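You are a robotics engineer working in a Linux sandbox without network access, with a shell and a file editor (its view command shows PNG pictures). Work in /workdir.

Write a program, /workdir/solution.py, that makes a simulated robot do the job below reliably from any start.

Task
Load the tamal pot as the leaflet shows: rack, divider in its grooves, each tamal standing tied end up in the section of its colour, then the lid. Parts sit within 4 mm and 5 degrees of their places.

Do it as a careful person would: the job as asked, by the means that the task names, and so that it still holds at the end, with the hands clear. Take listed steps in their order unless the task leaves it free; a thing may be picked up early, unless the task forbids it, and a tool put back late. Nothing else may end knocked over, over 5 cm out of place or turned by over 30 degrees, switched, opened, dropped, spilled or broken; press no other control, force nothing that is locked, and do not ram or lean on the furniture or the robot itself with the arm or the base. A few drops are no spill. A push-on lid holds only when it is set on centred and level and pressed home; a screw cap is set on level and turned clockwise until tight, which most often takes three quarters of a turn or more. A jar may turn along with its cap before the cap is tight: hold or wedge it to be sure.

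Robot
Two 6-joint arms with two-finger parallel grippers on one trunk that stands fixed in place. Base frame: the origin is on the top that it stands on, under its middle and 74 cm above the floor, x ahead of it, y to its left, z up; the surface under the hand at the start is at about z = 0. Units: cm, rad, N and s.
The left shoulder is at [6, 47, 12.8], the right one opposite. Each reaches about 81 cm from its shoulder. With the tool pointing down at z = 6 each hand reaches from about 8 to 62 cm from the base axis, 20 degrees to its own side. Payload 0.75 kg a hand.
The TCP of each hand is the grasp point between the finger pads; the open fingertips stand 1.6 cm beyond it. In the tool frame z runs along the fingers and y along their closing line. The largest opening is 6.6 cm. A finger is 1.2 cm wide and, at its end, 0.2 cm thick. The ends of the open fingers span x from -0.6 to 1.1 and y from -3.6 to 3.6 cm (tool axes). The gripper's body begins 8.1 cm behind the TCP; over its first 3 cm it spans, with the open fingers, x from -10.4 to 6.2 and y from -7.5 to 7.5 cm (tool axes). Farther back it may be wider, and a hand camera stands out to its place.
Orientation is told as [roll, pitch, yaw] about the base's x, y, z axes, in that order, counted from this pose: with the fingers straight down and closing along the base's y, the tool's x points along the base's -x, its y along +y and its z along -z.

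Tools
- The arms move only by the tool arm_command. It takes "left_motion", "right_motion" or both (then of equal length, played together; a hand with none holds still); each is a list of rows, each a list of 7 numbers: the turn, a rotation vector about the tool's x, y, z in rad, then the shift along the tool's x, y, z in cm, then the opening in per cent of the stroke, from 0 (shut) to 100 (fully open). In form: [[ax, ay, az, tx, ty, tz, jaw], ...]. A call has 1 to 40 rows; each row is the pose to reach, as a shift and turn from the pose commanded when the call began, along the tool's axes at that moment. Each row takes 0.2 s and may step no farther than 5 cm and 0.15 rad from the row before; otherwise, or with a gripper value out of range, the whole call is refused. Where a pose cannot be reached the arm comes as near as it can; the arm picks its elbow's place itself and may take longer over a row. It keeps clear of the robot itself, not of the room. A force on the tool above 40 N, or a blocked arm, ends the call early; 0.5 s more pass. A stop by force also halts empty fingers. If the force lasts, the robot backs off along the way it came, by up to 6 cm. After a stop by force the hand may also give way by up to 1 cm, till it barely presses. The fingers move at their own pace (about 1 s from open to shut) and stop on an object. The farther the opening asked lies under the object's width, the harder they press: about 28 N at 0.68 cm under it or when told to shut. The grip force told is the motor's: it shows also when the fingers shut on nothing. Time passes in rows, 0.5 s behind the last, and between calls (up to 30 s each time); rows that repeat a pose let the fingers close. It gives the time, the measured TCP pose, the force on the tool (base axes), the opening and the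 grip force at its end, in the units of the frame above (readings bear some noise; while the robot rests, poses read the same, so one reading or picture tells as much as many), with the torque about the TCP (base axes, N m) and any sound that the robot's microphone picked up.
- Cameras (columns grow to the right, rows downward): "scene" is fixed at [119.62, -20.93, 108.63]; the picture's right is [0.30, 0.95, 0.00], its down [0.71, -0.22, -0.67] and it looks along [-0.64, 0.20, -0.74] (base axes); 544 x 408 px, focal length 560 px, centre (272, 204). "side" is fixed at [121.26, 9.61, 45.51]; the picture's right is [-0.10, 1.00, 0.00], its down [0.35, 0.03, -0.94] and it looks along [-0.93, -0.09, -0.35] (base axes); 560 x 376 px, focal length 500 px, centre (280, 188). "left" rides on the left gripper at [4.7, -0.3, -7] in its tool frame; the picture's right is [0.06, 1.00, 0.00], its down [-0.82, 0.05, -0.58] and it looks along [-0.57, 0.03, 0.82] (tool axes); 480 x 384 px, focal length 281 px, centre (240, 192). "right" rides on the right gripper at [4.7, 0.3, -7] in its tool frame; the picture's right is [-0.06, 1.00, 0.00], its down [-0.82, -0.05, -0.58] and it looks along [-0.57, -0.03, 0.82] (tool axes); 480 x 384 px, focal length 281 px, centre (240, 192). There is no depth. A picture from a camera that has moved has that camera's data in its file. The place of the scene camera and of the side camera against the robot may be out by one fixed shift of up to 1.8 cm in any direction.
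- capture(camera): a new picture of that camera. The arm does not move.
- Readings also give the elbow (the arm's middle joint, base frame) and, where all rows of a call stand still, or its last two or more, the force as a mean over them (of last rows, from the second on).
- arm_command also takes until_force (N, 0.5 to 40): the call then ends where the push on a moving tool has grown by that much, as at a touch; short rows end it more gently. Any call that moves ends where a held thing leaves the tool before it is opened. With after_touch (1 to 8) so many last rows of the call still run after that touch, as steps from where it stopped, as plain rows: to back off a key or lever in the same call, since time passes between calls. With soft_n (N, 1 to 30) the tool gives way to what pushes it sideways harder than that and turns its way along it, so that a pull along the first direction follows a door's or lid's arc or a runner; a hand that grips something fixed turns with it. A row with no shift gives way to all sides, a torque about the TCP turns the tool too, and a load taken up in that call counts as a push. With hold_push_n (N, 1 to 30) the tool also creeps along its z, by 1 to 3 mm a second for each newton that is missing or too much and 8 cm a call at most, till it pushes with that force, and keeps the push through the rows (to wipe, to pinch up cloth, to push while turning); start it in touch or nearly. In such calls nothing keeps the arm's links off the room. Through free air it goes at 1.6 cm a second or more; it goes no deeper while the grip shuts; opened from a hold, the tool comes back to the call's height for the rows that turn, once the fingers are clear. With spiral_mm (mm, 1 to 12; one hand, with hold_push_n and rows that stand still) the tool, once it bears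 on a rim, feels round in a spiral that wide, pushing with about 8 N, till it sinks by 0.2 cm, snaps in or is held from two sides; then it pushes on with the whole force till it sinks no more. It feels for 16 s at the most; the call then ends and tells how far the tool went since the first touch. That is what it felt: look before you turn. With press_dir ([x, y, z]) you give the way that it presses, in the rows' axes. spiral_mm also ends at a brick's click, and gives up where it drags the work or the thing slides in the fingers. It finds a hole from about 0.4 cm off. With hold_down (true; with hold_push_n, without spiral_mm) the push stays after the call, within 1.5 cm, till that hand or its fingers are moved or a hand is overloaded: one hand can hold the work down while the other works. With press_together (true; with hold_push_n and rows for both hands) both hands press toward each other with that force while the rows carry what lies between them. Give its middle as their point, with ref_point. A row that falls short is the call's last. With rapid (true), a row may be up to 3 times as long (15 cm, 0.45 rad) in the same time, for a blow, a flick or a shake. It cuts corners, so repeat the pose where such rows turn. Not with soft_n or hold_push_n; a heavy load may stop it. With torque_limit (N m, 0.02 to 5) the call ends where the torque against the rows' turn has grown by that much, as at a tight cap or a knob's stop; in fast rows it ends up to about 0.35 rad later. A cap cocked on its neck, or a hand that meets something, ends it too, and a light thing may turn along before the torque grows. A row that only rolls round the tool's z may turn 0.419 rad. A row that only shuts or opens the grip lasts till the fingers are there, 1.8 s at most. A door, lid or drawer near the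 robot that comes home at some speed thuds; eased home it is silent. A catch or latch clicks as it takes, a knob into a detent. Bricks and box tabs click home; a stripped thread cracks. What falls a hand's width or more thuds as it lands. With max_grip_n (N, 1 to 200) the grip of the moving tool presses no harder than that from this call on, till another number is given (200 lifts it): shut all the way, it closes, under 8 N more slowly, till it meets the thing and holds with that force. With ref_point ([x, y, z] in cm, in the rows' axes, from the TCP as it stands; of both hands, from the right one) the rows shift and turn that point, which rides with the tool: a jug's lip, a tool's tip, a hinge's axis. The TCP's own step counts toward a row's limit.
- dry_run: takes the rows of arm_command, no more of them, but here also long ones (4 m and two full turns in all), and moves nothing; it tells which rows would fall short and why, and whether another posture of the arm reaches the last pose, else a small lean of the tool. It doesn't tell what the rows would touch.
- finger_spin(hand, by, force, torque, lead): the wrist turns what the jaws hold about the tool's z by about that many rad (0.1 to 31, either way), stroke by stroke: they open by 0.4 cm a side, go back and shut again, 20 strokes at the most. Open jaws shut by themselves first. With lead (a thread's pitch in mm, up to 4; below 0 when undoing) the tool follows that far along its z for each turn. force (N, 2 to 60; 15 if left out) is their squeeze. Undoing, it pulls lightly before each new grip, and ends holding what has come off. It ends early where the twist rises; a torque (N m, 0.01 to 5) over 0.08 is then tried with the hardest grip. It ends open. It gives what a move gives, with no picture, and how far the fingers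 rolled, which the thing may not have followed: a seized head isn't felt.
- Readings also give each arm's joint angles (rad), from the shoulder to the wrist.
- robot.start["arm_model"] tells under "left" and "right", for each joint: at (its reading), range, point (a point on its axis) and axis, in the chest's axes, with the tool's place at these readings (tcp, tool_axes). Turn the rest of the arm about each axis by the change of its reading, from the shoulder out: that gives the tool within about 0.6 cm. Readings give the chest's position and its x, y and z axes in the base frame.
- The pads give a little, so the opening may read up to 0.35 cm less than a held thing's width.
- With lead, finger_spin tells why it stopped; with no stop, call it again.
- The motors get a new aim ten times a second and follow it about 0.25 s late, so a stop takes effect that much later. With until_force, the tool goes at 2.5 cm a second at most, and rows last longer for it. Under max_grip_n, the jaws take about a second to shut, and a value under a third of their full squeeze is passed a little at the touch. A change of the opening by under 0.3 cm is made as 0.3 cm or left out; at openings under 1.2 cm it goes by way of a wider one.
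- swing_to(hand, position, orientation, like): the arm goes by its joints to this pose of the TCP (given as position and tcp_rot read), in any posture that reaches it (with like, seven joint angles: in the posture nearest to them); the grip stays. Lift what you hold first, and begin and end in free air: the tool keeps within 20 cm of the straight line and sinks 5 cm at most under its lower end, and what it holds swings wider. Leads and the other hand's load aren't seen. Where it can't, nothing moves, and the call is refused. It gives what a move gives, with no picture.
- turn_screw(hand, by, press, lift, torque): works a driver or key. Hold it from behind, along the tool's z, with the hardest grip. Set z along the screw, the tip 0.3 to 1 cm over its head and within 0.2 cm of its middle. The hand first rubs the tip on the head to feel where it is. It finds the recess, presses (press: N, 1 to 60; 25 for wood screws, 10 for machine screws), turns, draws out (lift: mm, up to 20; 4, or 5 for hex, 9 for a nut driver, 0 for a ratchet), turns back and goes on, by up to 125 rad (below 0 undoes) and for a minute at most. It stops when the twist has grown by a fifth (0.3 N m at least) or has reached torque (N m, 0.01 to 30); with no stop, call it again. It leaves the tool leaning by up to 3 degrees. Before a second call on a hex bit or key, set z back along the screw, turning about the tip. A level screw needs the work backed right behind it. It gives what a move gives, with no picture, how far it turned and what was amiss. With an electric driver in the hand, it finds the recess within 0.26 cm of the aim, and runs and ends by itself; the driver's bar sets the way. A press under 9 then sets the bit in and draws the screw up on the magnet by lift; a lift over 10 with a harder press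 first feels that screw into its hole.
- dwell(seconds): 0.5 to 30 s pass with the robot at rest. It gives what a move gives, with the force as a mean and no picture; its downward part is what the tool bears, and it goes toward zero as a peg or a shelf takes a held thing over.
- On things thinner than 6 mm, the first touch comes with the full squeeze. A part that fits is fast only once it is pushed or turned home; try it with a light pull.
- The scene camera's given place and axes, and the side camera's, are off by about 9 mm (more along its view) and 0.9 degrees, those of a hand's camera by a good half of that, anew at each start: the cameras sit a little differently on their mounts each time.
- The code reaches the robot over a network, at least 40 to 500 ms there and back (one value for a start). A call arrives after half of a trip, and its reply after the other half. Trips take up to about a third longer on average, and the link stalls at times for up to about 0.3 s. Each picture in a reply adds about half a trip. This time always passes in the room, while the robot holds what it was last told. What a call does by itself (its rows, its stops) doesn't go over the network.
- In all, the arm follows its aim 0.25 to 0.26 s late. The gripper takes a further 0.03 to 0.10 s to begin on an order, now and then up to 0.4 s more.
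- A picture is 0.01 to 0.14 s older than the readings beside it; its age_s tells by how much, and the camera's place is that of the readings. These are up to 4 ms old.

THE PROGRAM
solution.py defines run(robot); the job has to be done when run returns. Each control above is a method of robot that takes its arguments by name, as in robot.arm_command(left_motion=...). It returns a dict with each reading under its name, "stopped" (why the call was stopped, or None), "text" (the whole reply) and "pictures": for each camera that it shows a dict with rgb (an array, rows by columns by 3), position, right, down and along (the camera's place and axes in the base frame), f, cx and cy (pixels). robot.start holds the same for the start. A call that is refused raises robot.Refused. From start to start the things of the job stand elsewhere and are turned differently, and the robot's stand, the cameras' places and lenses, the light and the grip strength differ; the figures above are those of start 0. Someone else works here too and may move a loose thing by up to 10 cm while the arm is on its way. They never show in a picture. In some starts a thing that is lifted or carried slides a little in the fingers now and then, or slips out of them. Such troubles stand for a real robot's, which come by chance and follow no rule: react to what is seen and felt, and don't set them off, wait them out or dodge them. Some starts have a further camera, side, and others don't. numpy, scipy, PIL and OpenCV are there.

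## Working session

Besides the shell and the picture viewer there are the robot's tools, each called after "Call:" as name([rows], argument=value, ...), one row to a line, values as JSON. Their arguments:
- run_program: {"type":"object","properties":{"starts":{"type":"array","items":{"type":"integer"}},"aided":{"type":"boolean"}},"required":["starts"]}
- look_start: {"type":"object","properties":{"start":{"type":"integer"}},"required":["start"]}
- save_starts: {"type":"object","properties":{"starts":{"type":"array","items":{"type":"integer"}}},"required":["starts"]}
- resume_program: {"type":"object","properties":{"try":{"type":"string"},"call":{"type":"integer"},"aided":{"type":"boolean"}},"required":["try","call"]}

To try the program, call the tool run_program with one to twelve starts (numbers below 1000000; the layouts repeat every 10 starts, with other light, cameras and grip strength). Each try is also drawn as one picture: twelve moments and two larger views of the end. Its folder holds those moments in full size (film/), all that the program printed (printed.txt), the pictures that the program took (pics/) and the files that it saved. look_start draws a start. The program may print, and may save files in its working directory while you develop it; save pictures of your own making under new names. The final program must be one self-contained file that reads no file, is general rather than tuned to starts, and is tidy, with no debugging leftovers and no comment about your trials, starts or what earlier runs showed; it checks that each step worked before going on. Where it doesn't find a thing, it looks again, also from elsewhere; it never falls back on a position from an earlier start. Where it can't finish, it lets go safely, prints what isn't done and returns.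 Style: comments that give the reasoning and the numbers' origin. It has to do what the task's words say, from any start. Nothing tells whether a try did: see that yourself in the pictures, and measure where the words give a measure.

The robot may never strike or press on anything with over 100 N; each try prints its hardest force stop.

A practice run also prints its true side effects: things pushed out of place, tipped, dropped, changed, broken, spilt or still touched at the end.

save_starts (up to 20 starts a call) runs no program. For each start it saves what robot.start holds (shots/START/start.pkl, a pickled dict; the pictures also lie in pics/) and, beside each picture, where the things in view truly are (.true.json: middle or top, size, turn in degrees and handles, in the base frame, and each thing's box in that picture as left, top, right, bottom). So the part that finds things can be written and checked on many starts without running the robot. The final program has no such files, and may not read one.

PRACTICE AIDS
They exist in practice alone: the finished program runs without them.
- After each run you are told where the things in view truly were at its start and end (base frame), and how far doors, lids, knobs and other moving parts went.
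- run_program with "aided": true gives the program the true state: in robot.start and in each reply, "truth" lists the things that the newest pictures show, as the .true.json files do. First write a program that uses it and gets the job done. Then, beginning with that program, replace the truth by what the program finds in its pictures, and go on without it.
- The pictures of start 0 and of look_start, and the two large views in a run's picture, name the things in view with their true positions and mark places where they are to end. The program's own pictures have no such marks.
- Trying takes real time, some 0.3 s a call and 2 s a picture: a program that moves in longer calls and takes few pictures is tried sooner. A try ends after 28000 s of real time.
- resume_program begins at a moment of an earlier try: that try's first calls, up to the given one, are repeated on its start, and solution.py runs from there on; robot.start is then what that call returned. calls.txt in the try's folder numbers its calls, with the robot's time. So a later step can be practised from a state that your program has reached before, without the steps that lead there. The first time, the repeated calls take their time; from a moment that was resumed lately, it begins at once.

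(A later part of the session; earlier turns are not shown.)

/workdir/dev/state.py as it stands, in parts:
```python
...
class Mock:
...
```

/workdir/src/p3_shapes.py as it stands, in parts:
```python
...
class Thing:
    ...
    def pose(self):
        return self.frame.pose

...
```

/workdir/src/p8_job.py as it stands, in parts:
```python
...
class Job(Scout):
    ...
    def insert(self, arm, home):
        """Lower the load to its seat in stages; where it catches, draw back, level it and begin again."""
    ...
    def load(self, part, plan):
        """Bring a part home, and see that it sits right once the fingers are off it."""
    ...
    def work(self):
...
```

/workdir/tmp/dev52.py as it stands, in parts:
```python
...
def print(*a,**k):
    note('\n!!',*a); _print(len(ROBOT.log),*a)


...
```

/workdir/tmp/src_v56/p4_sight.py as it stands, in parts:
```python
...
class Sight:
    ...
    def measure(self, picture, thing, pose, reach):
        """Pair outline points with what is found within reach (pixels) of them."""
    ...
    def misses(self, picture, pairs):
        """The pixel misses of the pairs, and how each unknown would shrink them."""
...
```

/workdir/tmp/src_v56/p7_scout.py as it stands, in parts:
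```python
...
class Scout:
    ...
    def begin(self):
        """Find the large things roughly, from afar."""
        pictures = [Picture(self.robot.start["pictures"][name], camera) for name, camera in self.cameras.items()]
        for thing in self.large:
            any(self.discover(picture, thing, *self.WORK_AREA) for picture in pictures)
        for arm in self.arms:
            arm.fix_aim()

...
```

```bash
cd /workdir && cat src/p4_sight.py
```

```text
# ---------------------------------------------------------------- pictures

def sample(image, at):
    """Bilinear samples at pixel places (..., n, 2)."""
    at = np.asarray(at, np.float32)
    flat = at.reshape(-1, at.shape[-2], 2)
    values = cv2.remap(image, flat[..., 0], flat[..., 1], cv2.INTER_LINEAR, borderMode=cv2.BORDER_REPLICATE)
    return values.reshape(*at.shape[:-1], -1)


def blur(image, sigma):
    return cv2.GaussianBlur(image, (0, 0), sigma)


def chroma(rgb):
    """Red and blue against green, with the cameras' tone curve undone, so that shade changes neither."""
    logs = np.log(rgb + 0.02) + 2.5 * rgb
    return logs[..., ::2] - logs[..., 1:2]


def step_strength(slope, kind):
    """How much a slope of (grey, blush, warmth) along the outward normal looks like that kind of step."""
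    if kind == ANY:
        return norm(slope)
    channel, sign = {DARK: (0, 1), BRIGHT: (0, -1), REDDISH: (1, -1), GREENISH: (1, 1)}[kind]
    return sign * slope[..., channel]


Still = collections.namedtuple("Still", "pose")
Match = collections.namedtuple("Match", "score pose pictures")


class Picture:
    # Grey; blush, which is about zero on steel and on wood whatever the light's cast, above zero on
    # red and pink and below on green; and warmth, which tells wood from steel.
    CHANNELS = np.array([[0.33, 0.34, 0.33], [0.85, -1.35, 0.5], [0.7, 0.0, -0.7]], np.float32)
    FAINT = 0.008       # the least slope per pixel that is not grain, with mid grey at 0.5

    def __init__(self, data, camera, fingers=None):
        self.data, self.camera, self.fingers = data, camera, fingers
        self.f, self.centre = data["f"], np.array([data["cx"], data["cy"]]) - 0.5
        self.rgb = data["rgb"].astype(np.float32) / 255
        self.size = np.array(self.rgb.shape[1::-1])
        self.channels = blur(self.rgb @ self.CHANNELS.T, 0.6) * np.float32(0.75 / np.percentile(self.rgb, 90))
        self.wood, self.maps = np.median(camera.wood, axis=0).astype(np.float32), {}

    def still(self):
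        """Keep the picture good for searches after its camera has moved on."""
        self.clear(self.centre)
        self.camera = Still(self.camera.pose)
        return self

    def pixels(self, seen):
        """Pixel places of points in the camera's own frame."""
        return self.f * seen[..., :2] / np.maximum(seen[..., 2:], 0.3) + self.centre

    def project(self, points):
        return self.pixels(self.camera.pose.inverse()(points))

    def clear(self, at, margin=4):
        """Which pixel places lie in the picture and off the fingers."""
        if "clear" not in self.maps:
            free = np.zeros(self.size[::-1], np.uint8)
            free[1:-1, 1:-1] = 1
            for solid in self.fingers.solids() if self.fingers else ():
                hull = cv2.convexHull(self.pixels(self.camera.local.inverse()(solid)).astype(np.int32))
                cv2.fillConvexPoly(free, hull, 0)
            self.maps["clear"] = cv2.erode(free, np.ones((2 * margin + 1,) * 2, np.uint8)) > 0
        return self.maps["clear"][self.cells(at)]

    def cells(self, at):
        column, row = np.moveaxis(np.clip(np.rint(at), 0, self.size - 1).astype(int), -1, 0)
        return row, column

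    def husks(self):
        """For each husk, from 0 to 1: how surely each pixel has its colour, and how well it may have it.

        Counted from the wood's, the chroma is about (-0.7, -0.15) for green, (1.25, 0.3) for red,
        (0.35, 0.65) for pink, (-0.4, 0.65) for steel and paper, and (-1.0, 1.0) for the table.
        """
        soft = blur(self.rgb, 1.0)
        red, blue = np.moveaxis(chroma(soft) - self.wood, -1, 0)
        blush = 0.85 * red + 0.52 * blue
        # Where the red channel clips, the blue one still tells red from pink; in full glare pink turns white.
        clipped = np.clip((soft[..., 0] - 0.93) / 0.05, 0, 1)
        deep = (1 - clipped) * (red - 0.3 * blue - 0.47) + clipped * (0.47 - blue)
        margins = ([np.minimum(-0.27 - blush, 0.55 - blue) - clipped] * 2,
                   [np.minimum(blush - 0.45, deep + doubt) for doubt in (0, 0.15)],
                   [np.minimum(blush - 0.25 + glare * clipped, -deep) for glare in (0.12, 0.5)])
        return [np.clip(0.5 + np.dstack(pair) / 0.18, 0, 1) for pair in margins]

    def moved(self, image, way):
        """The image as it is that many pixels away from each pixel."""
        return cv2.warpAffine(image, np.float32([[1, 0, -way[0]], [0, 1, -way[1]]]), self.size)

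    def darkness(self, radius):
        """How much darker each pixel is than all that surrounds it at a little over that radius."""
        size = 2 * int(np.ceil(1.3 * radius + 1.5)) + 1
        if ("dark", size) not in self.maps:
            grey = blur(self.channels[..., 0], max(0.5, 0.3 * radius))
            around = cv2.morphologyEx(grey, cv2.MORPH_CLOSE, cv2.getStructuringElement(cv2.MORPH_ELLIPSE, (size, size)))
            self.maps["dark", size] = 1 - grey / (around + 1e-3)
        return self.maps["dark", size]

    def likeness(self, kind, direction, slack):
        """From 0 to 255: an outline of that kind, with its normal in that sixteenth, passes within slack pixels."""
        if kind >= HUSK and (direction or slack):
            return self.likeness(kind, 0, 0)
        if (kind, direction, slack) not in self.maps:
            if "slopes" not in self.maps:
                soft = blur(self.channels, 0.7)
                self.maps["slopes"] = [cv2.Sobel(soft, -1, *d, scale=0.125) for d in ((1, 0), (0, 1))]
            c, s = heading(direction * 22.5)[:2].astype(np.float32)
            dx, dy = self.maps["slopes"]
            if kind >= HUSK:
                match = self.husks[kind - HUSK][..., 1]
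            elif kind == DOT:
                match = np.clip(self.darkness(direction) / 0.3, 0, 1)
            elif kind == LINE:
                sides = [self.moved(self.channels[..., 0], (k * c, k * s)) for k in (-2.5, 2.5)]
                ends = [self.moved(self.channels[..., 0], (-k * s, k * c)) for k in (-1.5, 1.5)]
                match = np.clip((np.minimum(*ends) - np.maximum(*sides)) / 0.05, 0, 1)
            elif kind >= HUSK_EDGE:
                inside, outside = (self.moved(self.husks[kind - HUSK_EDGE], (k * c, k * s)) for k in (-2.5, 1.5))
                match = (inside * (1 - outside)).max(axis=-1)
            else:
                across, along = step_strength(c * dx + s * dy, kind), step_strength(c * dy - s * dx, kind)
                match = np.maximum(across, 0) ** 2 / (across ** 2 + 6 * along ** 2 + (1.5 * self.FAINT) ** 2)
            square = np.ones((2 * slack + 1,) * 2, np.uint8)
            self.maps[kind, direction, slack] = cv2.dilate((255 * match + 0.5).astype(np.uint8), square)
        return self.maps[kind, direction, slack]

    def find_edges(self, at, normals, kinds, reach):
        """For each place, the offset along its normal to the best edge of its kind, and that edge's strength."""
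        offsets = np.arange(-reach - 2.5, reach + 2.6, 0.5)
        line = at[:, None] + offsets[None, :, None] * normals[:, None]
        beside = normals[:, None, ::-1] * [1, -1]
        profile = sum(sample(self.channels, line + k * beside) for k in (-1.5, 0, 1.5)) / 3
        slope = (profile[:, 7:-3] - profile[:, 3:-7]) / 2
        strength = np.zeros(slope.shape[:2])
        for kind in set(kinds):
            if kind == LINE:
                grey = profile[kinds == kind, :, 0]
                middle, left, right = grey[:, 5:-5], grey[:, :-10], grey[:, 10:]
                strength[kinds == kind] = (middle - (left + right) / 2) / 2 * (middle > np.maximum(left, right))
            elif kind >= HUSK_EDGE:
                # A bright background bleeds into the husk's colour, so the step tells the edge's place.
                husk = sample(self.husks[kind - HUSK_EDGE], line[kinds == kind])
                leaves = (husk[:, :-10] * (1 - 0.7 * husk[:, 8:-2])).max(axis=-1)
                strength[kinds == kind] = (norm(slope[kinds == kind]) + self.FAINT) * leaves
            else:
                strength[kinds == kind] = step_strength(slope[kinds == kind], kind)
        offsets = offsets[6:-6]
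        before, peak, after = strength[:, :-2], strength[:, 1:-1], strength[:, 2:]
        # Of several edges, a nearer one may be fainter.
        merit = np.where((peak >= before) & (peak > after), peak, 0) * np.exp(-(offsets / reach) ** 2)
        best = np.arange(len(at)), merit.argmax(axis=1)
        between = 0.25 * (before[best] - after[best]) / np.minimum(before[best] - 2 * peak[best] + after[best], -1e-9)
        return offsets[best[1]] + between, np.where(merit[best] > 0, peak[best], 0)

    def find_dots(self, at, radius):
        """The middle of the dark spot at each place, and how dark it is."""
        darkness = self.darkness(np.median(radius))
        steps = np.linspace(-1, 1, 11)
        disc = np.array([p for p in itertools.product(steps, steps) if np.hypot(*p) <= 1])
        window = disc * (1.2 * radius + 2)[:, None, None]
        for _ in range(4):
            values = sample(darkness, at[:, None] + window)[..., 0]
            depth = values.max(axis=1)
            weight = np.maximum(values - 0.35 * depth[:, None], 0) + 1e-9
            at = at + np.einsum("nk,nkc->nc", weight, window) / weight.sum(axis=1)[:, None]
        return at, depth


class Sight:
    """Finds things in pictures by their outlines, and feeds what it measures to the belief."""
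    HOLE = 0.35         # radius of the rack's holes, and about that of the hub's bore

    def __init__(self, belief, things, arms):
        self.belief, self.things, self.arms = belief, things, arms

    def hidden(self, picture, thing, points):
        """Which points lie behind the other things or behind an arm."""
        eye, hidden = picture.camera.pose.t, np.zeros(len(points), bool)
        for other in self.things:
            if other is not thing:
                into = other.pose.inverse()
                hidden |= other.hides(into(eye), into(points))
        for arm in self.arms:
            if arm.fingers is not picture.fingers:
                hidden |= passes(eye, points, arm.balls(arm.hand.q, arm.hand.gap) * [1, 1, 1, 0.85])
        return hidden

    def sample_wood(self, picture, pot):
        """Learn the camera's cast from the board round the pot, where it is neither dark nor in full glare."""
        points = pot.pose(np.vstack([ring(radius, 0, np.arange(0, 360, 6)) for radius in (10, 11, 12, 13)]))
        at = picture.project(points)
        rgb = picture.rgb[picture.cells(at)]
        rgb = rgb[picture.clear(at) & ~self.hidden(picture, None, points) & (rgb[:, 0] > 0.3) & (rgb[:, 1] < 0.92)]
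        red, blue = chroma(rgb).T
        # Where the red channel clips, it is taken at the wood's usual ratio to the blue one.
        picture.camera.wood = np.vstack([picture.camera.wood, np.c_[np.where(rgb[:, 0] > 0.96, -0.68 * blue, red), blue]])

    def visible(self, picture, thing, pose):
        """The part of the thing's outline, at that pose, which nothing known hides."""
        eye = pose.inverse()(picture.camera.pose.t)
        outline = thing.outline(eye)
        outline.keep(outline.points[:, 2] > thing.sunk(pose))
        return outline.keep(~thing.hides(eye, outline.points) & ~self.hidden(picture, thing, pose(outline.points)))

    @staticmethod
    def drawn(picture, outline, pose):
        """The outline's pixel places, outward normals and depths."""
        seen = picture.camera.pose.inverse() @ pose
        points = seen(outline.points)
        at = picture.pixels(points)
        along = unit(picture.pixels(seen(outline.points + 0.01 * unit(outline.tangents))) - at)
        normals = along[:, ::-1] * [1, -1]
        outward = picture.pixels(seen(outline.points + 0.01 * outline.outward)) - at
        return at, normals * np.where(np.sum(normals * outward, axis=1) < 0, -1, 1)[:, None], points[:, 2]

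    def scores(self, picture, thing, pose, shifts, slack):
        """How well the outline matches at each shift of that pose, from 0 to 1."""
        outline = self.visible(picture, thing, pose)
        if not len(outline.points):
            return np.zeros(len(shifts))
        _, normals, depth = self.drawn(picture, outline, pose)
        slack = max(slack, min(3, int(thing.ROUGH * picture.f / max(np.median(depth), 1))))
        at = picture.project(pose(outline.points)[:, None] + shifts)
        clear = np.ones(at.shape[:2], bool) if thing is picture.fingers else picture.clear(at)
        rows, columns = picture.cells(at)
        directions = np.rint(np.degrees(np.arctan2(normals[:, 1], normals[:, 0])) / 22.5).astype(int)
        directions %= np.where(np.isin(outline.kind, (ANY, LINE)), 8, 16)
        sizes = np.clip(np.rint(self.HOLE * picture.f / np.maximum(depth, 1)), 1, 12).astype(int)
        directions = np.where(outline.kind < DOT, directions, sizes)
        match = np.zeros(clear.shape)
        for kind, direction in set(zip(outline.kind, directions)):
            i = (outline.kind == kind) & (directions == direction)
            match[i] = picture.likeness(kind, direction, slack)[rows[i], columns[i]] * clear[i] / 255
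        # A few points that match by chance must not beat a whole outline.
        edge = outline.kind < HUSK
        score = match[edge].sum(axis=0) / (clear[edge].sum(axis=0) + 0.15 * edge.sum() + 8)
        return score if edge.all() else score * (match[~edge].sum(axis=0) + 0.5) / (clear[~edge].sum(axis=0) + 1)

    def search(self, picture, thing, pose, reach, swing=0.0, coarse=False, taken=()):
        """The best match within reach (cm) and swing (degrees) of a standing pose: (score, pose)."""
        per_pixel = norm(pose.t - picture.camera.pose.t) / picture.f
        while True:
            slack = int(np.clip(np.ceil(reach / per_pixel / 25), 1, 4)) + (coarse and thing.SYMMETRY == 360)
            step = 1.5 * slack * per_pixel
            line = np.arange(-np.ceil(reach / step), np.ceil(reach / step) + 1) * step
            shifts = np.array([(x, y, 0) for x in line for y in line if np.hypot(x, y) <= reach + step])
            turn_step = np.degrees(1.3 * step / thing.SPAN)
            yaws = np.linspace(-swing, swing, 2 * int(np.ceil(swing / turn_step)) + 1)
            poses = [Pose(turn_z(yaw) @ pose.R, pose.t) for yaw in yaws]
            table = np.array([self.scores(picture, thing, p, shifts, slack) for p in poses])
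            for other in taken:
                table[:, norm((pose.t + shifts - other.pose.t)[:, :2]) < thing.GIRTH + other.GIRTH] = 0
            # Slack makes the top flat; its middle is the answer.
            i, j = np.unravel_index(table.argmax(), table.shape)
            near = (table >= 0.97 * table[i, j]) & (norm(shifts - shifts[j]) < 2.5 * step) \
                & (np.abs(np.arange(len(yaws)) - i) <= 2)[:, None]
            rows, columns = np.nonzero(near)
            pose = Pose(turn_z(yaws[rows].mean()) @ pose.R, pose.t + shifts[columns].mean(axis=0))
            if slack == 1 or coarse:
                return table[i, j], pose
            reach, swing = 3 * step, min(swing, 2 * turn_step)

    def scan(self, picture, thing, centre, reach, yaw=0.0, count=3):
        """The best separate matches of a standing thing anywhere within reach of a place, best first."""
        eye = picture.camera.pose.t
        tile = min(reach, 0.11 * norm(centre - eye) + 2)
        line = np.arange(-np.ceil(reach / tile), np.ceil(reach / tile) + 1) * 1.4 * tile
        places = np.array([(centre[0] + x, centre[1] + y, thing.GROUND) for x in line for y in line
                           if np.hypot(x, y) < reach + 0.3 * tile])
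        at = picture.project(places + 4 * UP)
        edge = 0.7 * picture.f * tile / norm(places - eye)[:, None]
        in_view = np.all((at > -edge) & (at < picture.size + edge), axis=1)
        taken = [other for other in self.things if other is not thing]
        found = [self.search(picture, thing, Pose(turn_z(yaw), place), tile, thing.SYMMETRY / 2, True, taken)
                 for place in places[in_view]]
        found = sorted(found, key=lambda match: -match[0])[:2 * count]
        found = [self.search(picture, thing, pose, 0.15 * tile, min(thing.SYMMETRY, 60 / thing.SPAN), taken=taken)
                 for _, pose in found]
        best = []
        for score, pose in sorted(found, key=lambda match: -match[0]):
            if all(norm(pose.t - other.t) > 3 for _, other in best):
                best.append((score, pose))
        return best[:count]

    def best(self, pictures, thing, poses, shifts, slack, cost=0.0):
        """The best match in all pictures of one of the poses at one of the shifts: (score, pose).

        The cost, by pose and shift, decides between matches that are nearly as good.
        """
        table = np.mean([[self.scores(picture, thing, pose, shifts, slack) for pose in poses] for picture in pictures], axis=0)
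        i, j = np.unravel_index((table * (1 - cost)).argmax(), table.shape)
        return table[i, j], poses[i].shifted(shifts[j])

    def climb(self, pictures, thing, pose, slack):
        """Shift and turn a pose about its middle, in steps that suit the slack, as long as the match improves."""
        step = 0.15 * slack
        shifts = step * grid(*[range(-2, 3)] * 3)
        for _ in range(6):
            axes = pose.R.T[:2 + (thing.SPAN > 1 and thing.SYMMETRY > 0)]
            poses = [pose] + [pose.swung(axis * step / max(3.5, thing.SPAN), thing.middle(pose)) for axis in (*axes, *-axes)]
            cost = 0.002 * (norm(shifts) / step + (np.arange(len(poses)) > 0)[:, None])
            before, (score, pose) = pose, self.best(pictures, thing, poses, shifts, slack, cost)
            if np.allclose(pose.t, before.t):
                break
        return score, pose

    def husk_poses(self, pictures, tamal, centre, reach):
        """Rough poses for a tamal in any attitude: along the space that all pictures show in its colour."""
        line, heights = np.arange(-reach, reach, 0.5), np.arange(0.5, 18, 0.5)
        cells = grid(centre[0] + line, centre[1] + line, heights)
        husk = np.array([picture.husks[tamal.number][picture.cells(picture.project(cells))] > 0.5 for picture in pictures])
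        some = np.flatnonzero(husk[..., 0].sum(axis=0) >= 2)
        # A picture tells nothing of a cell that is hidden, or that lies before a known tamal of that colour.
        known = np.reshape([(*other.pose(z * UP), 2.2) for other in self.things for z in range(1, 11)
                            if other.name == tamal.name], (-1, 4))
        tells = np.array([picture.clear(picture.project(cells[some])) & ~self.hidden(picture, tamal, cells[some])
                          & ~passes(picture.camera.pose.t, cells[some], known, beyond=True) for picture in pictures])
        solid = np.zeros(len(cells), bool)
        solid[some] = (tells.sum(axis=0) >= 2) & np.all(husk[:, some, 1] | ~tells, axis=0)
        labels = ndimage.label(ndimage.binary_dilation(solid.reshape(len(line), len(line), -1)))[0].ravel() * solid
        sizes = np.bincount(labels)
        for label in [k for k in np.argsort(-sizes) if k and sizes[k] > 25][:3]:
            lump = cells[labels == label]
            middle, longest = long_axis(lump)
            for axis in (longest, -longest, UP):
                # Either all of it shows, or only the tied end.
                top = np.percentile((lump - middle) @ axis, 97)
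                yield from (pointing(axis, middle - back * axis) for back in (4.5, tamal.HEIGHT - top))
            # Views from nearly one side draw the lump out toward them; a lying tamal is then one of its layers.
            for z in np.arange(lump[:, 2].min() + 1, lump[:, 2].max(), 3):
                middle, longest = long_axis(lump[np.abs(lump[:, 2] - z) < 1.1])
                yield from (pointing(axis, middle - 4.5 * axis) for axis in (longest, -longest))

    def fallen_poses(self, pictures, part):
        """Rough poses for a steel part that may have come to lie at any height below where it was last known."""
        last, line = part.pose, np.arange(-6, 6.1, 0.8)
        tilts = [np.radians(tilt) * heading(way) for tilt in (14, 28) for way in range(0, 360, 45)] + [0 * UP]
        for z in np.arange(last.t[2], 0, -1.2):
            level = Pose(turn_z(last.yaw), (*last.t[:2], z))
            poses = [level.swung(tilt, part.middle(level)) for tilt in tilts]
            yield self.best(pictures, part, poses, grid(line, line, [0]), 4)[1]

    def possible(self, tamal, pose):
        """Whether a tamal's core, at that pose, passes through no known thing. A match on a known tamal is that one."""
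        for other in self.things:
            low, high = (other.pose.inverse() @ pose)([0.9 * UP, 9.3 * UP])
            twin = other.name == tamal.name and norm(tamal.middle(pose) - other.middle(other.pose)) < tamal.GIRTH
            if other is not tamal and (twin or other.first_hit(low, np.array([high - low]))[0] < 1):
                return False
        return True

    def hunt(self, pictures, part, centre, reach):
        """The best match of a part in any attitude, in pictures from several sides."""
        rough = self.husk_poses(pictures, part, centre, reach) if isinstance(part, Tamal) else self.fallen_poses(pictures, part)
        matches = [(0.0, pose) for pose in (part.pose, part.origin, *rough) if pose]
        for slack, turns, keep in ((4, [0], 4), (2, [0], 2), (1, {0, part.SYMMETRY / 2}, 1)):
            matches = [self.climb(pictures, part, pose @ Pose(turn_z(by)), slack) for _, pose in matches for by in turns]
            if isinstance(part, Tamal):
                matches = [(score * self.possible(part, pose), pose) for score, pose in matches]
            # Few things come to rest on their heads, so that takes a clearly better match.
            matches = sorted(matches, key=lambda match: -match[0] * (0.85 if match[1].tilt > 120 else 1))[:keep]
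        return Match(*matches[0], pictures)

    def measure(self, picture, thing, pose, reach):
        """Pair outline points with what is found within reach (pixels) of them."""
        outline = self.visible(picture, thing, pose)
        at, _, depth = self.drawn(picture, outline.keep(outline.kind < HUSK), pose)
        if thing is picture.fingers:
            outline.keep(np.all((at > 4) & (at < picture.size - 5), axis=1))
        else:
            outline.keep(picture.clear(at) & (depth > 1))
        at, normals, depth = self.drawn(picture, outline, pose)
        edge, dot = outline.kind != DOT, outline.kind == DOT
        found, good = at.copy(), np.zeros(len(at), bool)
        if edge.any():
            offset, strength = picture.find_edges(at[edge], normals[edge], outline.kind[edge], reach)
            found[edge] += offset[:, None] * normals[edge]
            good[edge] = strength > picture.FAINT
        if dot.any():
            found[dot], darkness = picture.find_dots(at[dot], self.HOLE * picture.f / depth[dot])
            good[dot] = darkness > 0.15
        # A dot is measured twice, along both axes of the picture.
        rows = np.r_[np.flatnonzero(good), np.flatnonzero(good & dot)]
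        normals[dot] = [1, 0]
        normals = normals[rows]
        normals[good.sum():] = [0, 1]
        return dict(thing=thing, points=outline.points[rows], found=found[rows], normals=normals,
                    curve=outline.curve[rows], dot=dot[rows], expected=len(at) + dot.sum(),
                    near=np.maximum(1.2, thing.ROUGH * picture.f / depth[rows]))

    def misses(self, picture, pairs):
        """The pixel misses of the pairs, and how each unknown would shrink them."""
        camera, camera_twists = picture.camera.locate()
        pose, twists = pairs["thing"].frame.locate()
        points = pose(pairs["points"])
        seen = camera.inverse()(points)
        normals = pairs["normals"]
        miss = np.sum((pairs["found"] - picture.pixels(seen)) * normals, axis=1)
        way = np.c_[normals, -np.sum(normals * seen[:, :2], axis=1) / seen[:, 2]] * picture.f / seen[:, 2:]
        way = way @ camera.R.T
        return miss, np.c_[np.cross(points, way), way] @ (twists - camera_twists)

    def fit(self, picture, thing, pose):
        """Update the belief from a thing's outline near that pose.

        Gives the share of the outline that matches, and by how many spreads the belief had to move.
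        """
        belief = self.belief
        prior, certainty = belief.x.copy(), np.linalg.inv(belief.P)
        for reach, tolerance in ((5.0, 4.0), (3.0, 1.5), (2.0, 1.0)):
            pairs = self.measure(picture, thing, pose, reach)
            if len(pairs["points"]) < 9:
                return 0.0, 0.0
            for iteration in range(4):
                miss, J = self.misses(picture, pairs)
                # The guess may lie far from the belief, so at first no pair counts as an outlier.
                trust = np.ones(len(miss)) if reach == 5.0 and iteration == 0 else 1 / (1 + (miss / tolerance) ** 2) ** 2
                weight = trust / np.where(pairs["dot"], 0.4, 0.6) ** 2
                A = certainty + J.T @ (weight[:, None] * J)
                b = certainty @ (prior - belief.x) + J.T @ (weight * miss)
                # Blur shifts a whole edge alike, by some 0.4 pixels: many points on it don't average that out.
                for curve in set(pairs["curve"][~pairs["dot"]]):
                    w = weight * (pairs["curve"] == curve)
                    common = 1 / (w.sum() + 1 / 0.4 ** 2)
                    A -= common * np.outer(w @ J, w @ J)
                    b -= common * (w @ J) * (w @ miss)
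                belief.x += np.linalg.solve(A, b)
            pose = thing.pose
        belief.P = np.linalg.inv(A)
        share = np.sum(np.abs(self.misses(picture, pairs)[0]) < pairs["near"]) / (pairs["expected"] + 4)
        return share, np.sqrt((belief.x - prior) @ certainty @ (belief.x - prior))
```

```bash
cd /workdir && cat dev/state.py; cat dev/note.py; sed -n 1,160p src/p7_scout.py
```

```text
"""state.get(RUN, n): replays a logged try up to call n with its own solution (or src) and gives (G, job, log)"""
import sys,pickle,glob,os,io,contextlib,numpy as np
class End(BaseException): pass
class Refused(Exception): pass
def side_of(k): return 'left' if 'left_motion' in k or k.get('hand')=='left' else 'right'
class Mock:
    Refused=Refused
    def __init__(s,D,upto,hook=None): s.D=D; s.start=D['start']; s.log=[]; s.upto=upto; s.last=D['start']; s.hook=hook; s.extra=0
    def __getattr__(s,name):
        def call(**kw):
            L=s.D['log']
            if s.hook: s.hook()
            if len(s.log)>=min(s.upto,len(L)): raise End
            if name=='capture':
                while len(s.log)<len(L) and L[len(s.log)][0]!='capture':
                    s.log.append(L[len(s.log)])
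                    if not isinstance(s.log[-1][2],str): s.last=s.log[-1][2]
                if len(s.log)>=len(L): raise End
            n,k,r=L[len(s.log)]
            if name!='capture' and n=='capture' and s.extra<12:
                s.extra+=1; return dict(s.last,stopped=None)
            s.extra=0
            if n!=name or k.get('camera')!=kw.get('camera'): print('DIVERGED at',len(s.log)+1,n,name,file=sys.stderr); raise End
            s.log.append((n,k,r))
            if isinstance(r,str): raise Refused(r)
            if name!='capture': s.last=r
            return r
        return call
def load(name,src=None):
    run=sorted(glob.glob(f'/workdir/runs/{name}*'))[0]
    D=pickle.load(open(run+'/log.pkl','rb')); src=src or run+'/solution.py'
    G={}; exec(compile(open(src).read().split('# ---- development wrapper')[0],src,'exec'),G)
    return G,D
def get(name,upto=10**6,src=None,quiet=True):
    G,D=load(name,src)
    G['ECHO']=not quiet; M=G['ROBOT']=Mock(D,upto); job=G['thaw'](M) if 'thaw' in G else G['Job'](M)
    with contextlib.redirect_stdout(io.StringIO() if quiet else sys.stdout):
        try:
            if 'thaw' not in G: job.begin()
            job.work()
        except End: pass
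        except G['Failed'] as e: print('failed',e,file=sys.stderr)
    return G,job,D

np.set_printoptions(precision=2,suppress=True,linewidth=200)
_seen=[-1]; _notes=[]; _print=print
def note(*a):
    n=len(ROBOT.log)
    if n!=_seen[0]: _notes.append('\n%d'%n); _seen[0]=n
    _notes.append(' '+' '.join(map(str,a)))
    if globals().get('ECHO'): _print(''.join(_notes),end=''); _notes.clear()
def print(*a,**k):
    note('\n!!',*a); _print(len(ROBOT.log),*a)


# ---------------------------------------------------------------- looking

class Scout:
    """Keeps the belief true to the room, and moves the empty hands to look where it has to."""
    WORK_AREA = (np.array([35.0, 0.0, 0.0]), 45.0)      # middle and radius of all that either arm reaches
    VIEWS = ((0, 0), (0, 50), (-25, 0), (0, -50))       # lean and heading; at a lean of -25 the camera looks straight down

    def __init__(self, robot):
        self.robot, self.belief, self.things = robot, Belief(), []
        self.arms = [Arm(robot, self.belief, side) for side in ("left", "right")]
        self.sight, self.planner = Sight(self.belief, self.things, self.arms), Planner(self.things, self.arms)
        self.cameras = {name: Camera(self.belief, camera_reading(data), spread_of(1.5, 0.8, 0.8))
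                        for name, data in robot.start["pictures"].items() if name in ("scene", "side")}
        self.pot, self.leaflet = Pot("pot"), Leaflet("leaflet")
        self.rack, self.divider, self.lid = Rack("rack"), Divider("divider"), Lid("lid")
        self.large = (self.pot, self.rack, self.divider, self.lid, self.leaflet)
        self.tamales = [Tamal(colour) for colour in COLOURS for _ in range(3)]
        self.tuned = set()      # arms whose camera's seat and joints' errors are known
        self.sure = set()       # things that a hand's camera has found, and that have been left alone since

    def other(self, arm):
        return self.arms[arm is self.arms[0]]

    def nearest_arm(self, place):
        return min(self.arms, key=lambda arm: norm(place - arm.chain.shoulder))

    def in_pot(self, part):
        return self.pot.pose.inverse() @ part.pose

    def over_pot(self, place):
        return self.pot in self.things and norm((place - self.pot.pose.t)[:2]) < Pot.BEAD + 0.5

    def put(self, thing, pose, spread, parent=None):
        """Believe that a thing has this pose in the room; from now on it moves with the parent."""
        local = parent.pose.inverse() @ pose if parent else pose
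        if thing.frame is None:
            thing.frame = Frame(self.belief, local, spread, parent)
        thing.frame.seat(local, spread, parent)
        if thing not in self.things:
            self.things.append(thing)

    def lose(self, thing):
        """No longer count on a thing's pose, which is kept only as a place to begin the search."""
        self.put(thing, thing.pose, spread_of(1, 1, 1))
        self.things.remove(thing)
        self.sure.discard(thing)

    # ------------------------------------------------------------ in one picture

    def doubt(self, picture, thing):
        """How far (cm) and by what turn (degrees) a thing may lie from where the picture should show it."""
        pose, twists = thing.frame.locate()
        twists = twists - picture.camera.locate()[1]
        shifts = twists[3:] + np.cross(twists[:3].T, pose(6 * UP)).T
        P = self.belief.P
        return np.sqrt(np.linalg.eigvalsh(shifts @ P @ shifts.T)[-1]), np.degrees(np.sqrt(twists[2] @ P @ twists[2]))

    def accept(self, picture, thing, pose):
        """Fit a thing near a pose. Gives the share of its outline that matches, or 0 if the belief rejects it."""
        before = self.belief.x.copy(), self.belief.P.copy()
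        share, surprise = self.sight.fit(picture, thing, pose)
        note(thing.name, 'sh%.2f su%.1f' % (share, surprise), '' if share > thing.SHARE and surprise < 7 else 'REJ')  #D
        if share > thing.SHARE and surprise < 7:
            if thing is self.pot:
                self.sight.sample_wood(picture, thing)
            return share
        self.belief.x, self.belief.P = before
        return 0

    def see(self, picture, thing):
        """Refine a thing's pose, as accept does. Gives 0 if the picture doesn't show it where it is believed to be."""
        shift, swing = self.doubt(picture, thing)
        # A hand that isn't calibrated yet sees things askew and at another height.
        rough = shift > 1.2
        reach, swing = 0.2 + 3 * shift, min(8, 3 * swing, thing.SYMMETRY)
        matches = [self.sight.search(picture, thing, thing.pose.shifted(rise * UP), reach, swing)
                   for rise in ((-3, -1.5, 0, 1.5, 3) if rough else (0,))]
        if rough:
            matches = [self.sight.climb([picture], thing, pose, 2) for _, pose in matches]
        score, pose = max(matches, key=lambda match: match[0])
        note('|see d%.2f sc%.2f' % (shift, score), '' if score > thing.SCORE else thing.name + ' NO')  #D
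        return score > thing.SCORE and self.accept(picture, thing, pose)

    def discover(self, picture, thing, centre, reach, least=0.0):
        """Look for a standing thing anywhere within reach of a place; the match has to score that much at least."""
        yaw = thing.pose.yaw if thing.frame else 0.0
        for score, pose in self.sight.scan(picture, thing, centre, reach, yaw):
            note('|disc', thing.name, 'sc%.2f' % score, pose.t[:2])  #D
            # From afar, chance matches reach 0.5 and true ones 0.6 or more.
            if score < max(least, thing.CHANCE if picture.fingers else 0.55):
                break
            before = thing.frame and (thing.pose, thing.frame.parent, thing in self.things)
            self.put(thing, pose, spread_of([4, 4, 0.03], 0.1, 10 if thing.SYMMETRY else 0.1))
            if self.accept(picture, thing, pose):
                return True
            if before:
                self.put(thing, before[0], spread_of([0.5, 0.5, 0.1], 0.5, 2), before[1])
            if not (before and before[2]):
                self.things.remove(thing)
        return False

    def match_load(self, arm, pictures, pose, coarse=1):
        """The best match of the load if it has slid from that pose, and swung about the closing line: (score, pose)."""
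        part, tool, step = arm.load, arm.pose, 0.1 * coarse
        closing, steps = tool.R[:, 1], np.arange(-14, 15)
        shifts = grid(np.arange(-1.2, 1.21, step), np.arange(-2.4, 0.81, step)) @ [np.cross(closing, UP), UP]
        poses = [pose.swung(closing * angle, tool(part.PAD)) for angle in np.radians(steps * coarse ** 2)]
        return self.sight.best(pictures, part, poses, shifts, coarse, 0.06 * (norm(shifts) + 0.15 * np.abs(steps)[:, None]))

    def see_load(self, arm, pictures):
        """Find how the load lies in the fingers."""
        part, tool = arm.load, arm.pose
        score, pose = self.match_load(arm, pictures, part.pose)
        if part.origin.tilt > 20:
            # Taken up lying, it may have swung right round to hang by its weight.
            match = self.match_load(arm, pictures, self.match_load(arm, pictures, part.pose, 3)[1])
            note('|swing sc%.2f tilt %.0f' % (match[0], match[1].tilt))  #D
            if match[0] > max(score + 0.1, part.SCORE):
                score, pose = match
                self.put(part, pose, spread_of(0.2, 2, 2), arm.hand)
        change = tool.inverse() @ pose @ part.frame.local.inverse()
        moved = norm(change(part.PAD) - part.PAD) + 0.15 * change.tilt
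        note('|load sc%.2f ang%.0f' % (score, change.tilt), change(part.PAD) - part.PAD)  #D
        if score < (part.SCORE if len(pictures) > 1 else part.GLIMPSE):
            return False
        slide, swing = 0.06 + moved / 2, 0.6 + 3 * moved
        part.frame.loosen(np.r_[slide, 0.02, slide, np.radians([part.WOBBLE, swing, part.WOBBLE])])
        guess, seen = tool.inverse() @ pose, False
        for picture in pictures:
            seen = self.accept(picture, part, part.pose if seen else arm.pose @ guess) or seen
        return seen

    def calibrate(self, arm, pictures):
        """Find the camera's seat from where it shows the fingers, as accept does."""
        # They stay in place while the background changes, so they stand out in the brightest of several pictures.
        brightest = np.max([picture.data["rgb"] for picture in pictures], axis=0)
        picture = Picture(dict(pictures[0].data, rgb=brightest), arm.hand.camera, arm.fingers)
        across, along = np.arange(-1.4, 1.41, 0.1), np.arange(-3, 3.01, 0.15)       # four spreads each way
        shifts = grid(across, across, along) @ picture.camera.pose.R.T
        scores = self.sight.scores(picture, arm.fingers, arm.pose, shifts, 2)
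        return self.accept(picture, arm.fingers, arm.pose.shifted(shifts[scores.argmax()]))

    # ------------------------------------------------------------ from several places

    def travel(self, arm, goal):
        arm.drive(self.planner.way(arm, goal, 12.0 if arm.load else 20.0))

    def make_way(self, arm, place):
        if norm((arm.pose.t - place)[:2]) < 20:
            self.travel(arm, self.planner.parking(arm, place))

    def fixed_picture(self, name):
        return Picture(self.robot.capture(camera=name)["pictures"][name], self.cameras[name])

    def look_from(self, arm, pose):
        arm.opening = arm.STROKE
        self.travel(arm, pose)
        return arm.look()
```

```bash
cd /workdir && cat src/p2_state.py; sed -n 1,133p src/p3_shapes.py
```

```text
# ---------------------------------------------------------------- what is known, and how well

class Belief:
    """One Gaussian over all unknowns: the joints' errors, the cameras' seats and the things' poses.

    Every picture refines it (an iterated Kalman filter), so looking at a thing of known shape
    both finds that thing and calibrates the arm that carries the camera.
    """

    def __init__(self):
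        self.x, self.P = np.zeros(0), np.zeros((0, 0))

    def add(self, spread):
        block = slice(len(self.x), len(self.x) + len(spread))
        self.x, self.P = np.pad(self.x, (0, len(spread))), np.pad(self.P, (0, len(spread)))
        self.forget(block, spread)
        return block

    def forget(self, block, spread):
        self.x[block], self.P[block], self.P[:, block] = 0, 0, 0
        self.P[block, block] = np.diag(np.square(spread))

    def fade(self, block, keep, spread):
        """Let a block drift: it keeps that share of its value and tends toward the given spread."""
        self.x[block] *= keep
        self.P[block] *= keep
        self.P[:, block] *= keep
        self.P[block, block] += np.diag(np.square(spread)) * (1 - keep ** 2)


def spread_of(shift, tilt, yaw):
    """Spreads of a pose from cm (one number, or x, y and z) and degrees."""
    return np.r_[np.broadcast_to(shift, 3), np.radians([tilt, tilt, yaw])]


class Frame:
    """An uncertain pose in the room, or on its parent: a hand or another frame."""

    def __init__(self, belief, pose, spread, parent=None):
        self.belief, self.block = belief, belief.add(spread)
        self.seat(pose, spread, parent)

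    def seat(self, pose, spread, parent=None):
        self.guess, self.parent = pose, parent
        self.belief.forget(self.block, spread)

    def reorient(self, R, spread):
        """Take these axes, and keep what is known of the place."""
        self.guess = Pose(R, self.guess.t)
        self.belief.forget(slice(self.block.start + 3, self.block.stop), spread[3:])

    @contextlib.contextmanager
    def supposed(self, pose):
        """For the sake of a plan, let it stand at that pose in the room."""
        kept, self.guess, self.parent = (self.guess, self.parent), pose, None
        yield
        self.guess, self.parent = kept

    def loosen(self, spread):
        self.belief.P[self.block, self.block] += np.diag(np.square(spread))

    @property
    def local(self):
        x = self.belief.x[self.block]
        return Pose(turn(x[3:]) @ self.guess.R, self.guess.t + x[:3])

    @property
    def pose(self):
        return self.locate()[0]

    def locate(self):
        """The pose in the room, and the twist (turn, shift at the origin) that each unknown gives it."""
        above, twists = self.parent.locate() if self.parent else (Pose(), np.zeros((6, len(self.belief.x))))
        pose = above @ self.local
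        twists[:, self.block] = np.block([[np.zeros((3, 3)), above.R], [above.R, np.cross(pose.t, above.R.T).T]])
        return pose, twists


class Camera(Frame):
    """Each has a colour cast of its own, for which the board's wood is the yardstick."""
    wood = np.tile([0.55, -0.85], (10, 1))      # samples of its chroma; at first, the usual one


class Hand:
    """Where a hand truly is, given its motors' readings q.

    The tool lies up to 6 degrees from where it is read. That is modelled per joint as a fixed
    offset, a sag that grows with the weight's lever, and a rest that holds only near one posture.
    """
    OFFSET = np.radians([1.0, 1.5, 1.5, 2.0, 2.0, 2.0])
    SAG = np.radians([0.01, 0.02, 0.03, 0.08, 0.08, 0.01])      # per cm of lever
    REST = np.radians([0.12, 0.15, 0.2, 0.4, 0.4, 0.3])

    def __init__(self, belief, start, side):
        self.belief, self.side, self.chain = belief, side, Chain(start, side)
        self.offset, self.sag, self.rest = (belief.add(s) for s in (self.OFFSET, self.SAG, self.REST))
        self.q = self.chain.at
        self.read(start)
        self.mount = tool_reading(start, side).inverse() @ camera_reading(start["pictures"][side])
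        # The camera sits a third of a degree off its given place, 3.5 mm across its view and twice that along it.
        self.camera = Camera(belief, self.mount, spread_of(0.55, 0.35, 0.35), self)

    def read(self, reply):
        self.gap = reply[self.side + "_finger_gap"]
        self.follow(tool_reading(reply, self.side), np.array(reply[self.side + "_joint angles"])[Chain.JOINTS])

    def follow(self, tool, q):
        """Take the angles from the tool's reading, which has more digits than theirs."""
        exact = self.chain.inverse(tool, q)
        self.take_posture(q if exact is None else exact)

    def take_posture(self, q):
        self.belief.fade(self.rest, np.exp(-norm(q - self.q) / 2.0), self.REST)
        self.q = q

    def levers(self, q):
        """Gravity's lever about each joint; the weight is taken to lie at the last joint."""
        _, points, axes = self.chain.forward(q)
        return np.sum(np.cross(points[5] - points, -UP) * axes, axis=1)

    def errors(self, q):
        x = self.belief.x
        return x[self.offset] + x[self.sag] * self.levers(q) + x[self.rest]

    def locate(self):
        pose, points, axes = self.chain.forward(self.q + self.errors(self.q))
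        per_joint = np.vstack([axes.T, np.cross(points, axes).T])
        twists = np.zeros((6, len(self.belief.x)))
        twists[:, self.offset] = twists[:, self.rest] = per_joint
        twists[:, self.sag] = per_joint * self.levers(self.q)
        return pose, twists

    @property
    def pose(self):
        return self.locate()[0]

    def angles_for(self, pose, near):
        """The motor readings at which the tool truly has this pose, or None."""
        q = self.chain.inverse(pose, near)
        return None if q is None else q - self.errors(q - self.errors(q))


def camera_reading(data):
    return Pose(nearest_rotation(np.array([data["right"], data["down"], data["along"]]).T), data["position"])


# ---------------------------------------------------------------- the things' shapes

# How a piece of outline shows. For the steps, "inside" is the side away from its outward vector.
# A husk has an edge and patches of its colour; for these two, the colour's number is added.
ANY, DARK, BRIGHT, REDDISH, GREENISH, LINE, HUSK_EDGE, DOT, HUSK = 0, 1, 2, 3, 4, 5, 6, 9, 10
COLOURS = ("green", "red", "pink")          # the leaflet's order; also anticlockwise round the pot


class Outline:
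    """Points of a thing's outline with their tangent, outward vector, kind and the curve they belong to."""

    def __init__(self, curves):
        self.points, self.tangents, self.outward = (
            np.vstack([np.broadcast_to(c[k], c[0].shape) for c in curves]) for k in range(3))
        self.kind = np.concatenate([np.full(len(c[0]), c[3]) for c in curves])
        self.curve = np.concatenate([np.full(len(c[0]), i) for i, c in enumerate(curves)])

    def keep(self, mask):
        for name, value in vars(self).items():
            setattr(self, name, value[mask])
        return self


def ring(radius, z, angles):
    a = np.radians(angles)
    return np.c_[radius * np.cos(a), radius * np.sin(a), np.full(len(a), z)]


def arc(radius, z, count, out, up, kind, start=0.0, end=360.0):
    """A level arc; its outward vector has the parts out (radial) and up."""
    angles = start + (end - start) * (np.arange(count) + 0.5) / count
    return ring(radius, z, angles), ring(1, 0, angles + 90), ring(out, up, angles), kind


def stroke(a, b, count, outward, kind):
    a, b = np.array(a, float), np.array(b, float)
    return a + (b - a) * (np.arange(count)[:, None] + 0.5) / count, b - a, np.array(outward, float), kind


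def dots(points, kind=DOT):
    return np.array(points, float), np.array([1.0, 0, 0]), np.array([0, 1.0, 0]), kind


def flanks(eye, radius, low, high, count, kind):
    """The two sides of an upright cylinder, as seen from the eye."""
    half = np.degrees(np.arccos(min(1.0, radius / norm(eye[:2]))))
    sides = [heading(bearing(eye) + sign * half) for sign in (-1, 1)]
    return [stroke(radius * s + low * UP, radius * s + high * UP, count, s, kind) for s in sides]


def facing(eye, radius):
    """The span of bearings in which the outer side of an upright cylinder faces the eye."""
    half = np.degrees(np.arccos(min(1.0, radius / norm(eye[:2]))))
    return bearing(eye) - half, bearing(eye) + half


class Thing:
    """A thing of known shape. Its origin is the middle of its foot.

    Its dimensions were measured once from hand-camera pictures; where it stands is never assumed.
    TUBES (radius, bottom, top), DISCS (radius, height) and PLATES (bearing, length, height) lie
    just inside its surface and tell what it hides from view. BULK (x, y, top, radius) lists
    upright cylinders that cover it, for the arms to avoid.
    """
    TUBES = DISCS = PLATES = BULK = ()
    SYMMETRY = 0.0          # the turn after which it looks the same; 0 for a round thing
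    SPAN = 7.0              # how far out the marks lie that show its turn
    GIRTH = 6.0             # two things' middles stand at least the sum of this apart
    GROUND = BOARD
    ROUGH = 0.04            # how far its true outline strays from the one drawn here
    SCORE, SHARE = 0.3, 0.45    # the least that a true sighting reaches in the search and in the fit
    CHANCE = 0.5            # more than a false one scores anywhere in a hand camera's picture

    def __init__(self, name):
        self.name, self.frame = name, None
        self.first = self.origin = None     # the poses that it was first and last taken from
        self.tries = 0          # at moving it; one that has failed isn't repeated quite alike

    @property
    def pose(self):
        return self.frame.pose

    @property
    def aside(self):
        """The turn (degrees) of this try's viewpoints."""
        return (0, 20, -20)[self.tries % 3]

    def middle(self, pose):
        return pose(self.HEIGHT / 2 * UP)

    def sunk(self, pose):
        """The height in its own frame up to which its outline isn't to be counted on."""
        return -np.inf

    def cylinders(self, pose):
        """Upright cylinders in the room that cover it at that pose."""
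        bulk = np.array(self.BULK)
        return np.c_[pose(bulk[:, :3]) + UP * bulk[:, 3:] * np.sin(np.radians(pose.tilt)), bulk[:, 3]]

    def first_hit(self, eye, rays):
        """At what multiple of each ray from the eye this thing is met; infinite where it is missed."""
        first = np.full(len(rays), np.inf)

        def meet(s, within):
            s = np.nan_to_num(s, nan=-1.0, posinf=-1.0, neginf=-1.0)
            np.minimum(first, s, out=first, where=(s > 0) & within(eye + s[:, None] * rays))

        with np.errstate(divide="ignore", invalid="ignore"):
            for radius, low, high in self.TUBES:
                a, b = np.sum(rays[:, :2] ** 2, axis=1), rays[:, :2] @ eye[:2]
                root = np.sqrt(b ** 2 - a * (eye[:2] @ eye[:2] - radius ** 2))
                for s in ((-b - root) / a, (-b + root) / a):
                    meet(s, lambda at: (at[:, 2] > low) & (at[:, 2] < high))
            for radius, z in self.DISCS:
                meet((z - eye[2]) / rays[:, 2], lambda at: norm(at[:, :2]) < radius)
            for angle, length, high in self.PLATES:
                along, across = heading(angle), heading(angle + 90)
                meet(-(eye @ across) / (rays @ across),
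                     lambda at: (at @ along > 0) & (at @ along < length) & (at[:, 2] > 0) & (at[:, 2] < high))
        return first

    def hides(self, eye, points):
        return (1 - self.first_hit(eye, points - eye)) * norm(points - eye) > 0.3


# A step on the way into the pot: the height of the part's foot in the pot's frame, its shift (cm) and
# tilt (degrees) away from the fingers, the radius of its circling, whether it is counted from the
# rack's post instead of the seat, and whether the cameras check it.
Stage = collections.namedtuple("Stage", "height shift tilt circle on_post watched", defaults=(0, 0, 0, False, True))
```

```bash
cd /workdir && cat > dev/lidres.py <<'EOF'
"""lidres.py RUN upto: replays, and at each watch of the lid dumps pictures and poses"""
import sys,pickle,io,contextlib,numpy as np
sys.path.insert(0,'dev'); import state
name,upto=sys.argv[1],int(sys.argv[2])
G,D=state.load(name); G['ECHO']=False
M=G['ROBOT']=state.Mock(D,upto); Job=G['Job']; out=[]
_cl=Job.check_load
def cl(self,arm,pictures,must_show):
    _cl(self,arm,pictures,must_show)
    if arm.load is self.lid and len(pictures)==2:
        T={}
        for n,k,r in M.log[-6:]:
            if not isinstance(r,str): T.update({t['name']:t for t in r.get('truth',[])})
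        rec=dict(call=len(M.log),truth=T,pot=(self.pot.pose.R,self.pot.pose.t),lid=(self.lid.pose.R,self.lid.pose.t),pics=[])
        for p in pictures:
            e=dict(rgb=p.data['rgb'],f=p.f,centre=p.centre,cam=(p.camera.pose.R,p.camera.pose.t))
            for th in (self.pot,self.lid):
                pr=self.sight.measure(p,th,th.pose,2.0)
                e[th.name]=dict(points=pr['points'],found=pr['found'],normals=pr['normals'],curve=pr['curve'],miss=self.sight.misses(p,pr)[0] if len(pr['points']) else np.zeros(0))
            rec['pics'].append(e)
        out.append(rec)
Job.check_load=cl
job=Job(M)
with contextlib.redirect_stdout(io.StringIO()):
    try: job.begin(); job.work()
    except state.End: pass
pickle.dump(out,open(f'tmp/lidres_{name}.pkl','wb')); print(name,len(out))
EOF
export OPENBLAS_NUM_THREADS=1; (python3 dev/lidres.py 063_start148 130; python3 dev/lidres.py 063_start152 130; python3 dev/lidres.py 063_start90 130) & (python3 dev/lidres.py 064_start90 200; python3 dev/lidres.py 063_start56 130); wait
cat > dev/lidshow.py <<'EOF'
import sys,pickle,numpy as np,cv2
ims=[]
for name,k in zip(sys.argv[1::2],sys.argv[2::2]):
    r=pickle.load(open(f'tmp/lidres_{name}.pkl','rb'))[int(k)]; e=r['pics'][0]
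    S=3; im=cv2.resize(e['rgb'][...,::-1],None,fx=S,fy=S,interpolation=cv2.INTER_CUBIC).copy()
    pts=[]
    for th,col in (('pot',(0,255,0)),('lid',(0,0,255))):
        for f,n,m in zip(e[th]['found'],e[th]['normals'],e[th]['miss']):
            p=(f-n*m+0.5)*S; cv2.circle(im,tuple(np.int32(p)),2,col,-1); pts.append(p)
    pts=np.array(pts); c=((pts.min(0)+pts.max(0))/2).astype(int); x0,y0=max(0,c[0]-380),max(0,c[1]-400)
    crop=np.zeros((800,760,3),np.uint8); part=im[y0:y0+800,x0:x0+760]; crop[:part.shape[0],:part.shape[1]]=part; ims.append(crop)
    print(name,r['call'],'eye',(e['cam'][1]-r['pot'][1]).round(1))
cv2.imwrite('tmp/lidshow.png',np.hstack(ims))
EOF
python3 dev/lidshow.py 063_start148 1 064_start90 1
```

```text
063_start148 19
064_start90 30
063_start152 18
063_start56 17
063_start90 19
063_start148 45 eye [-10.8  21.7  28. ]
064_start90 55 eye [-11.8  23.5  29. ]
```

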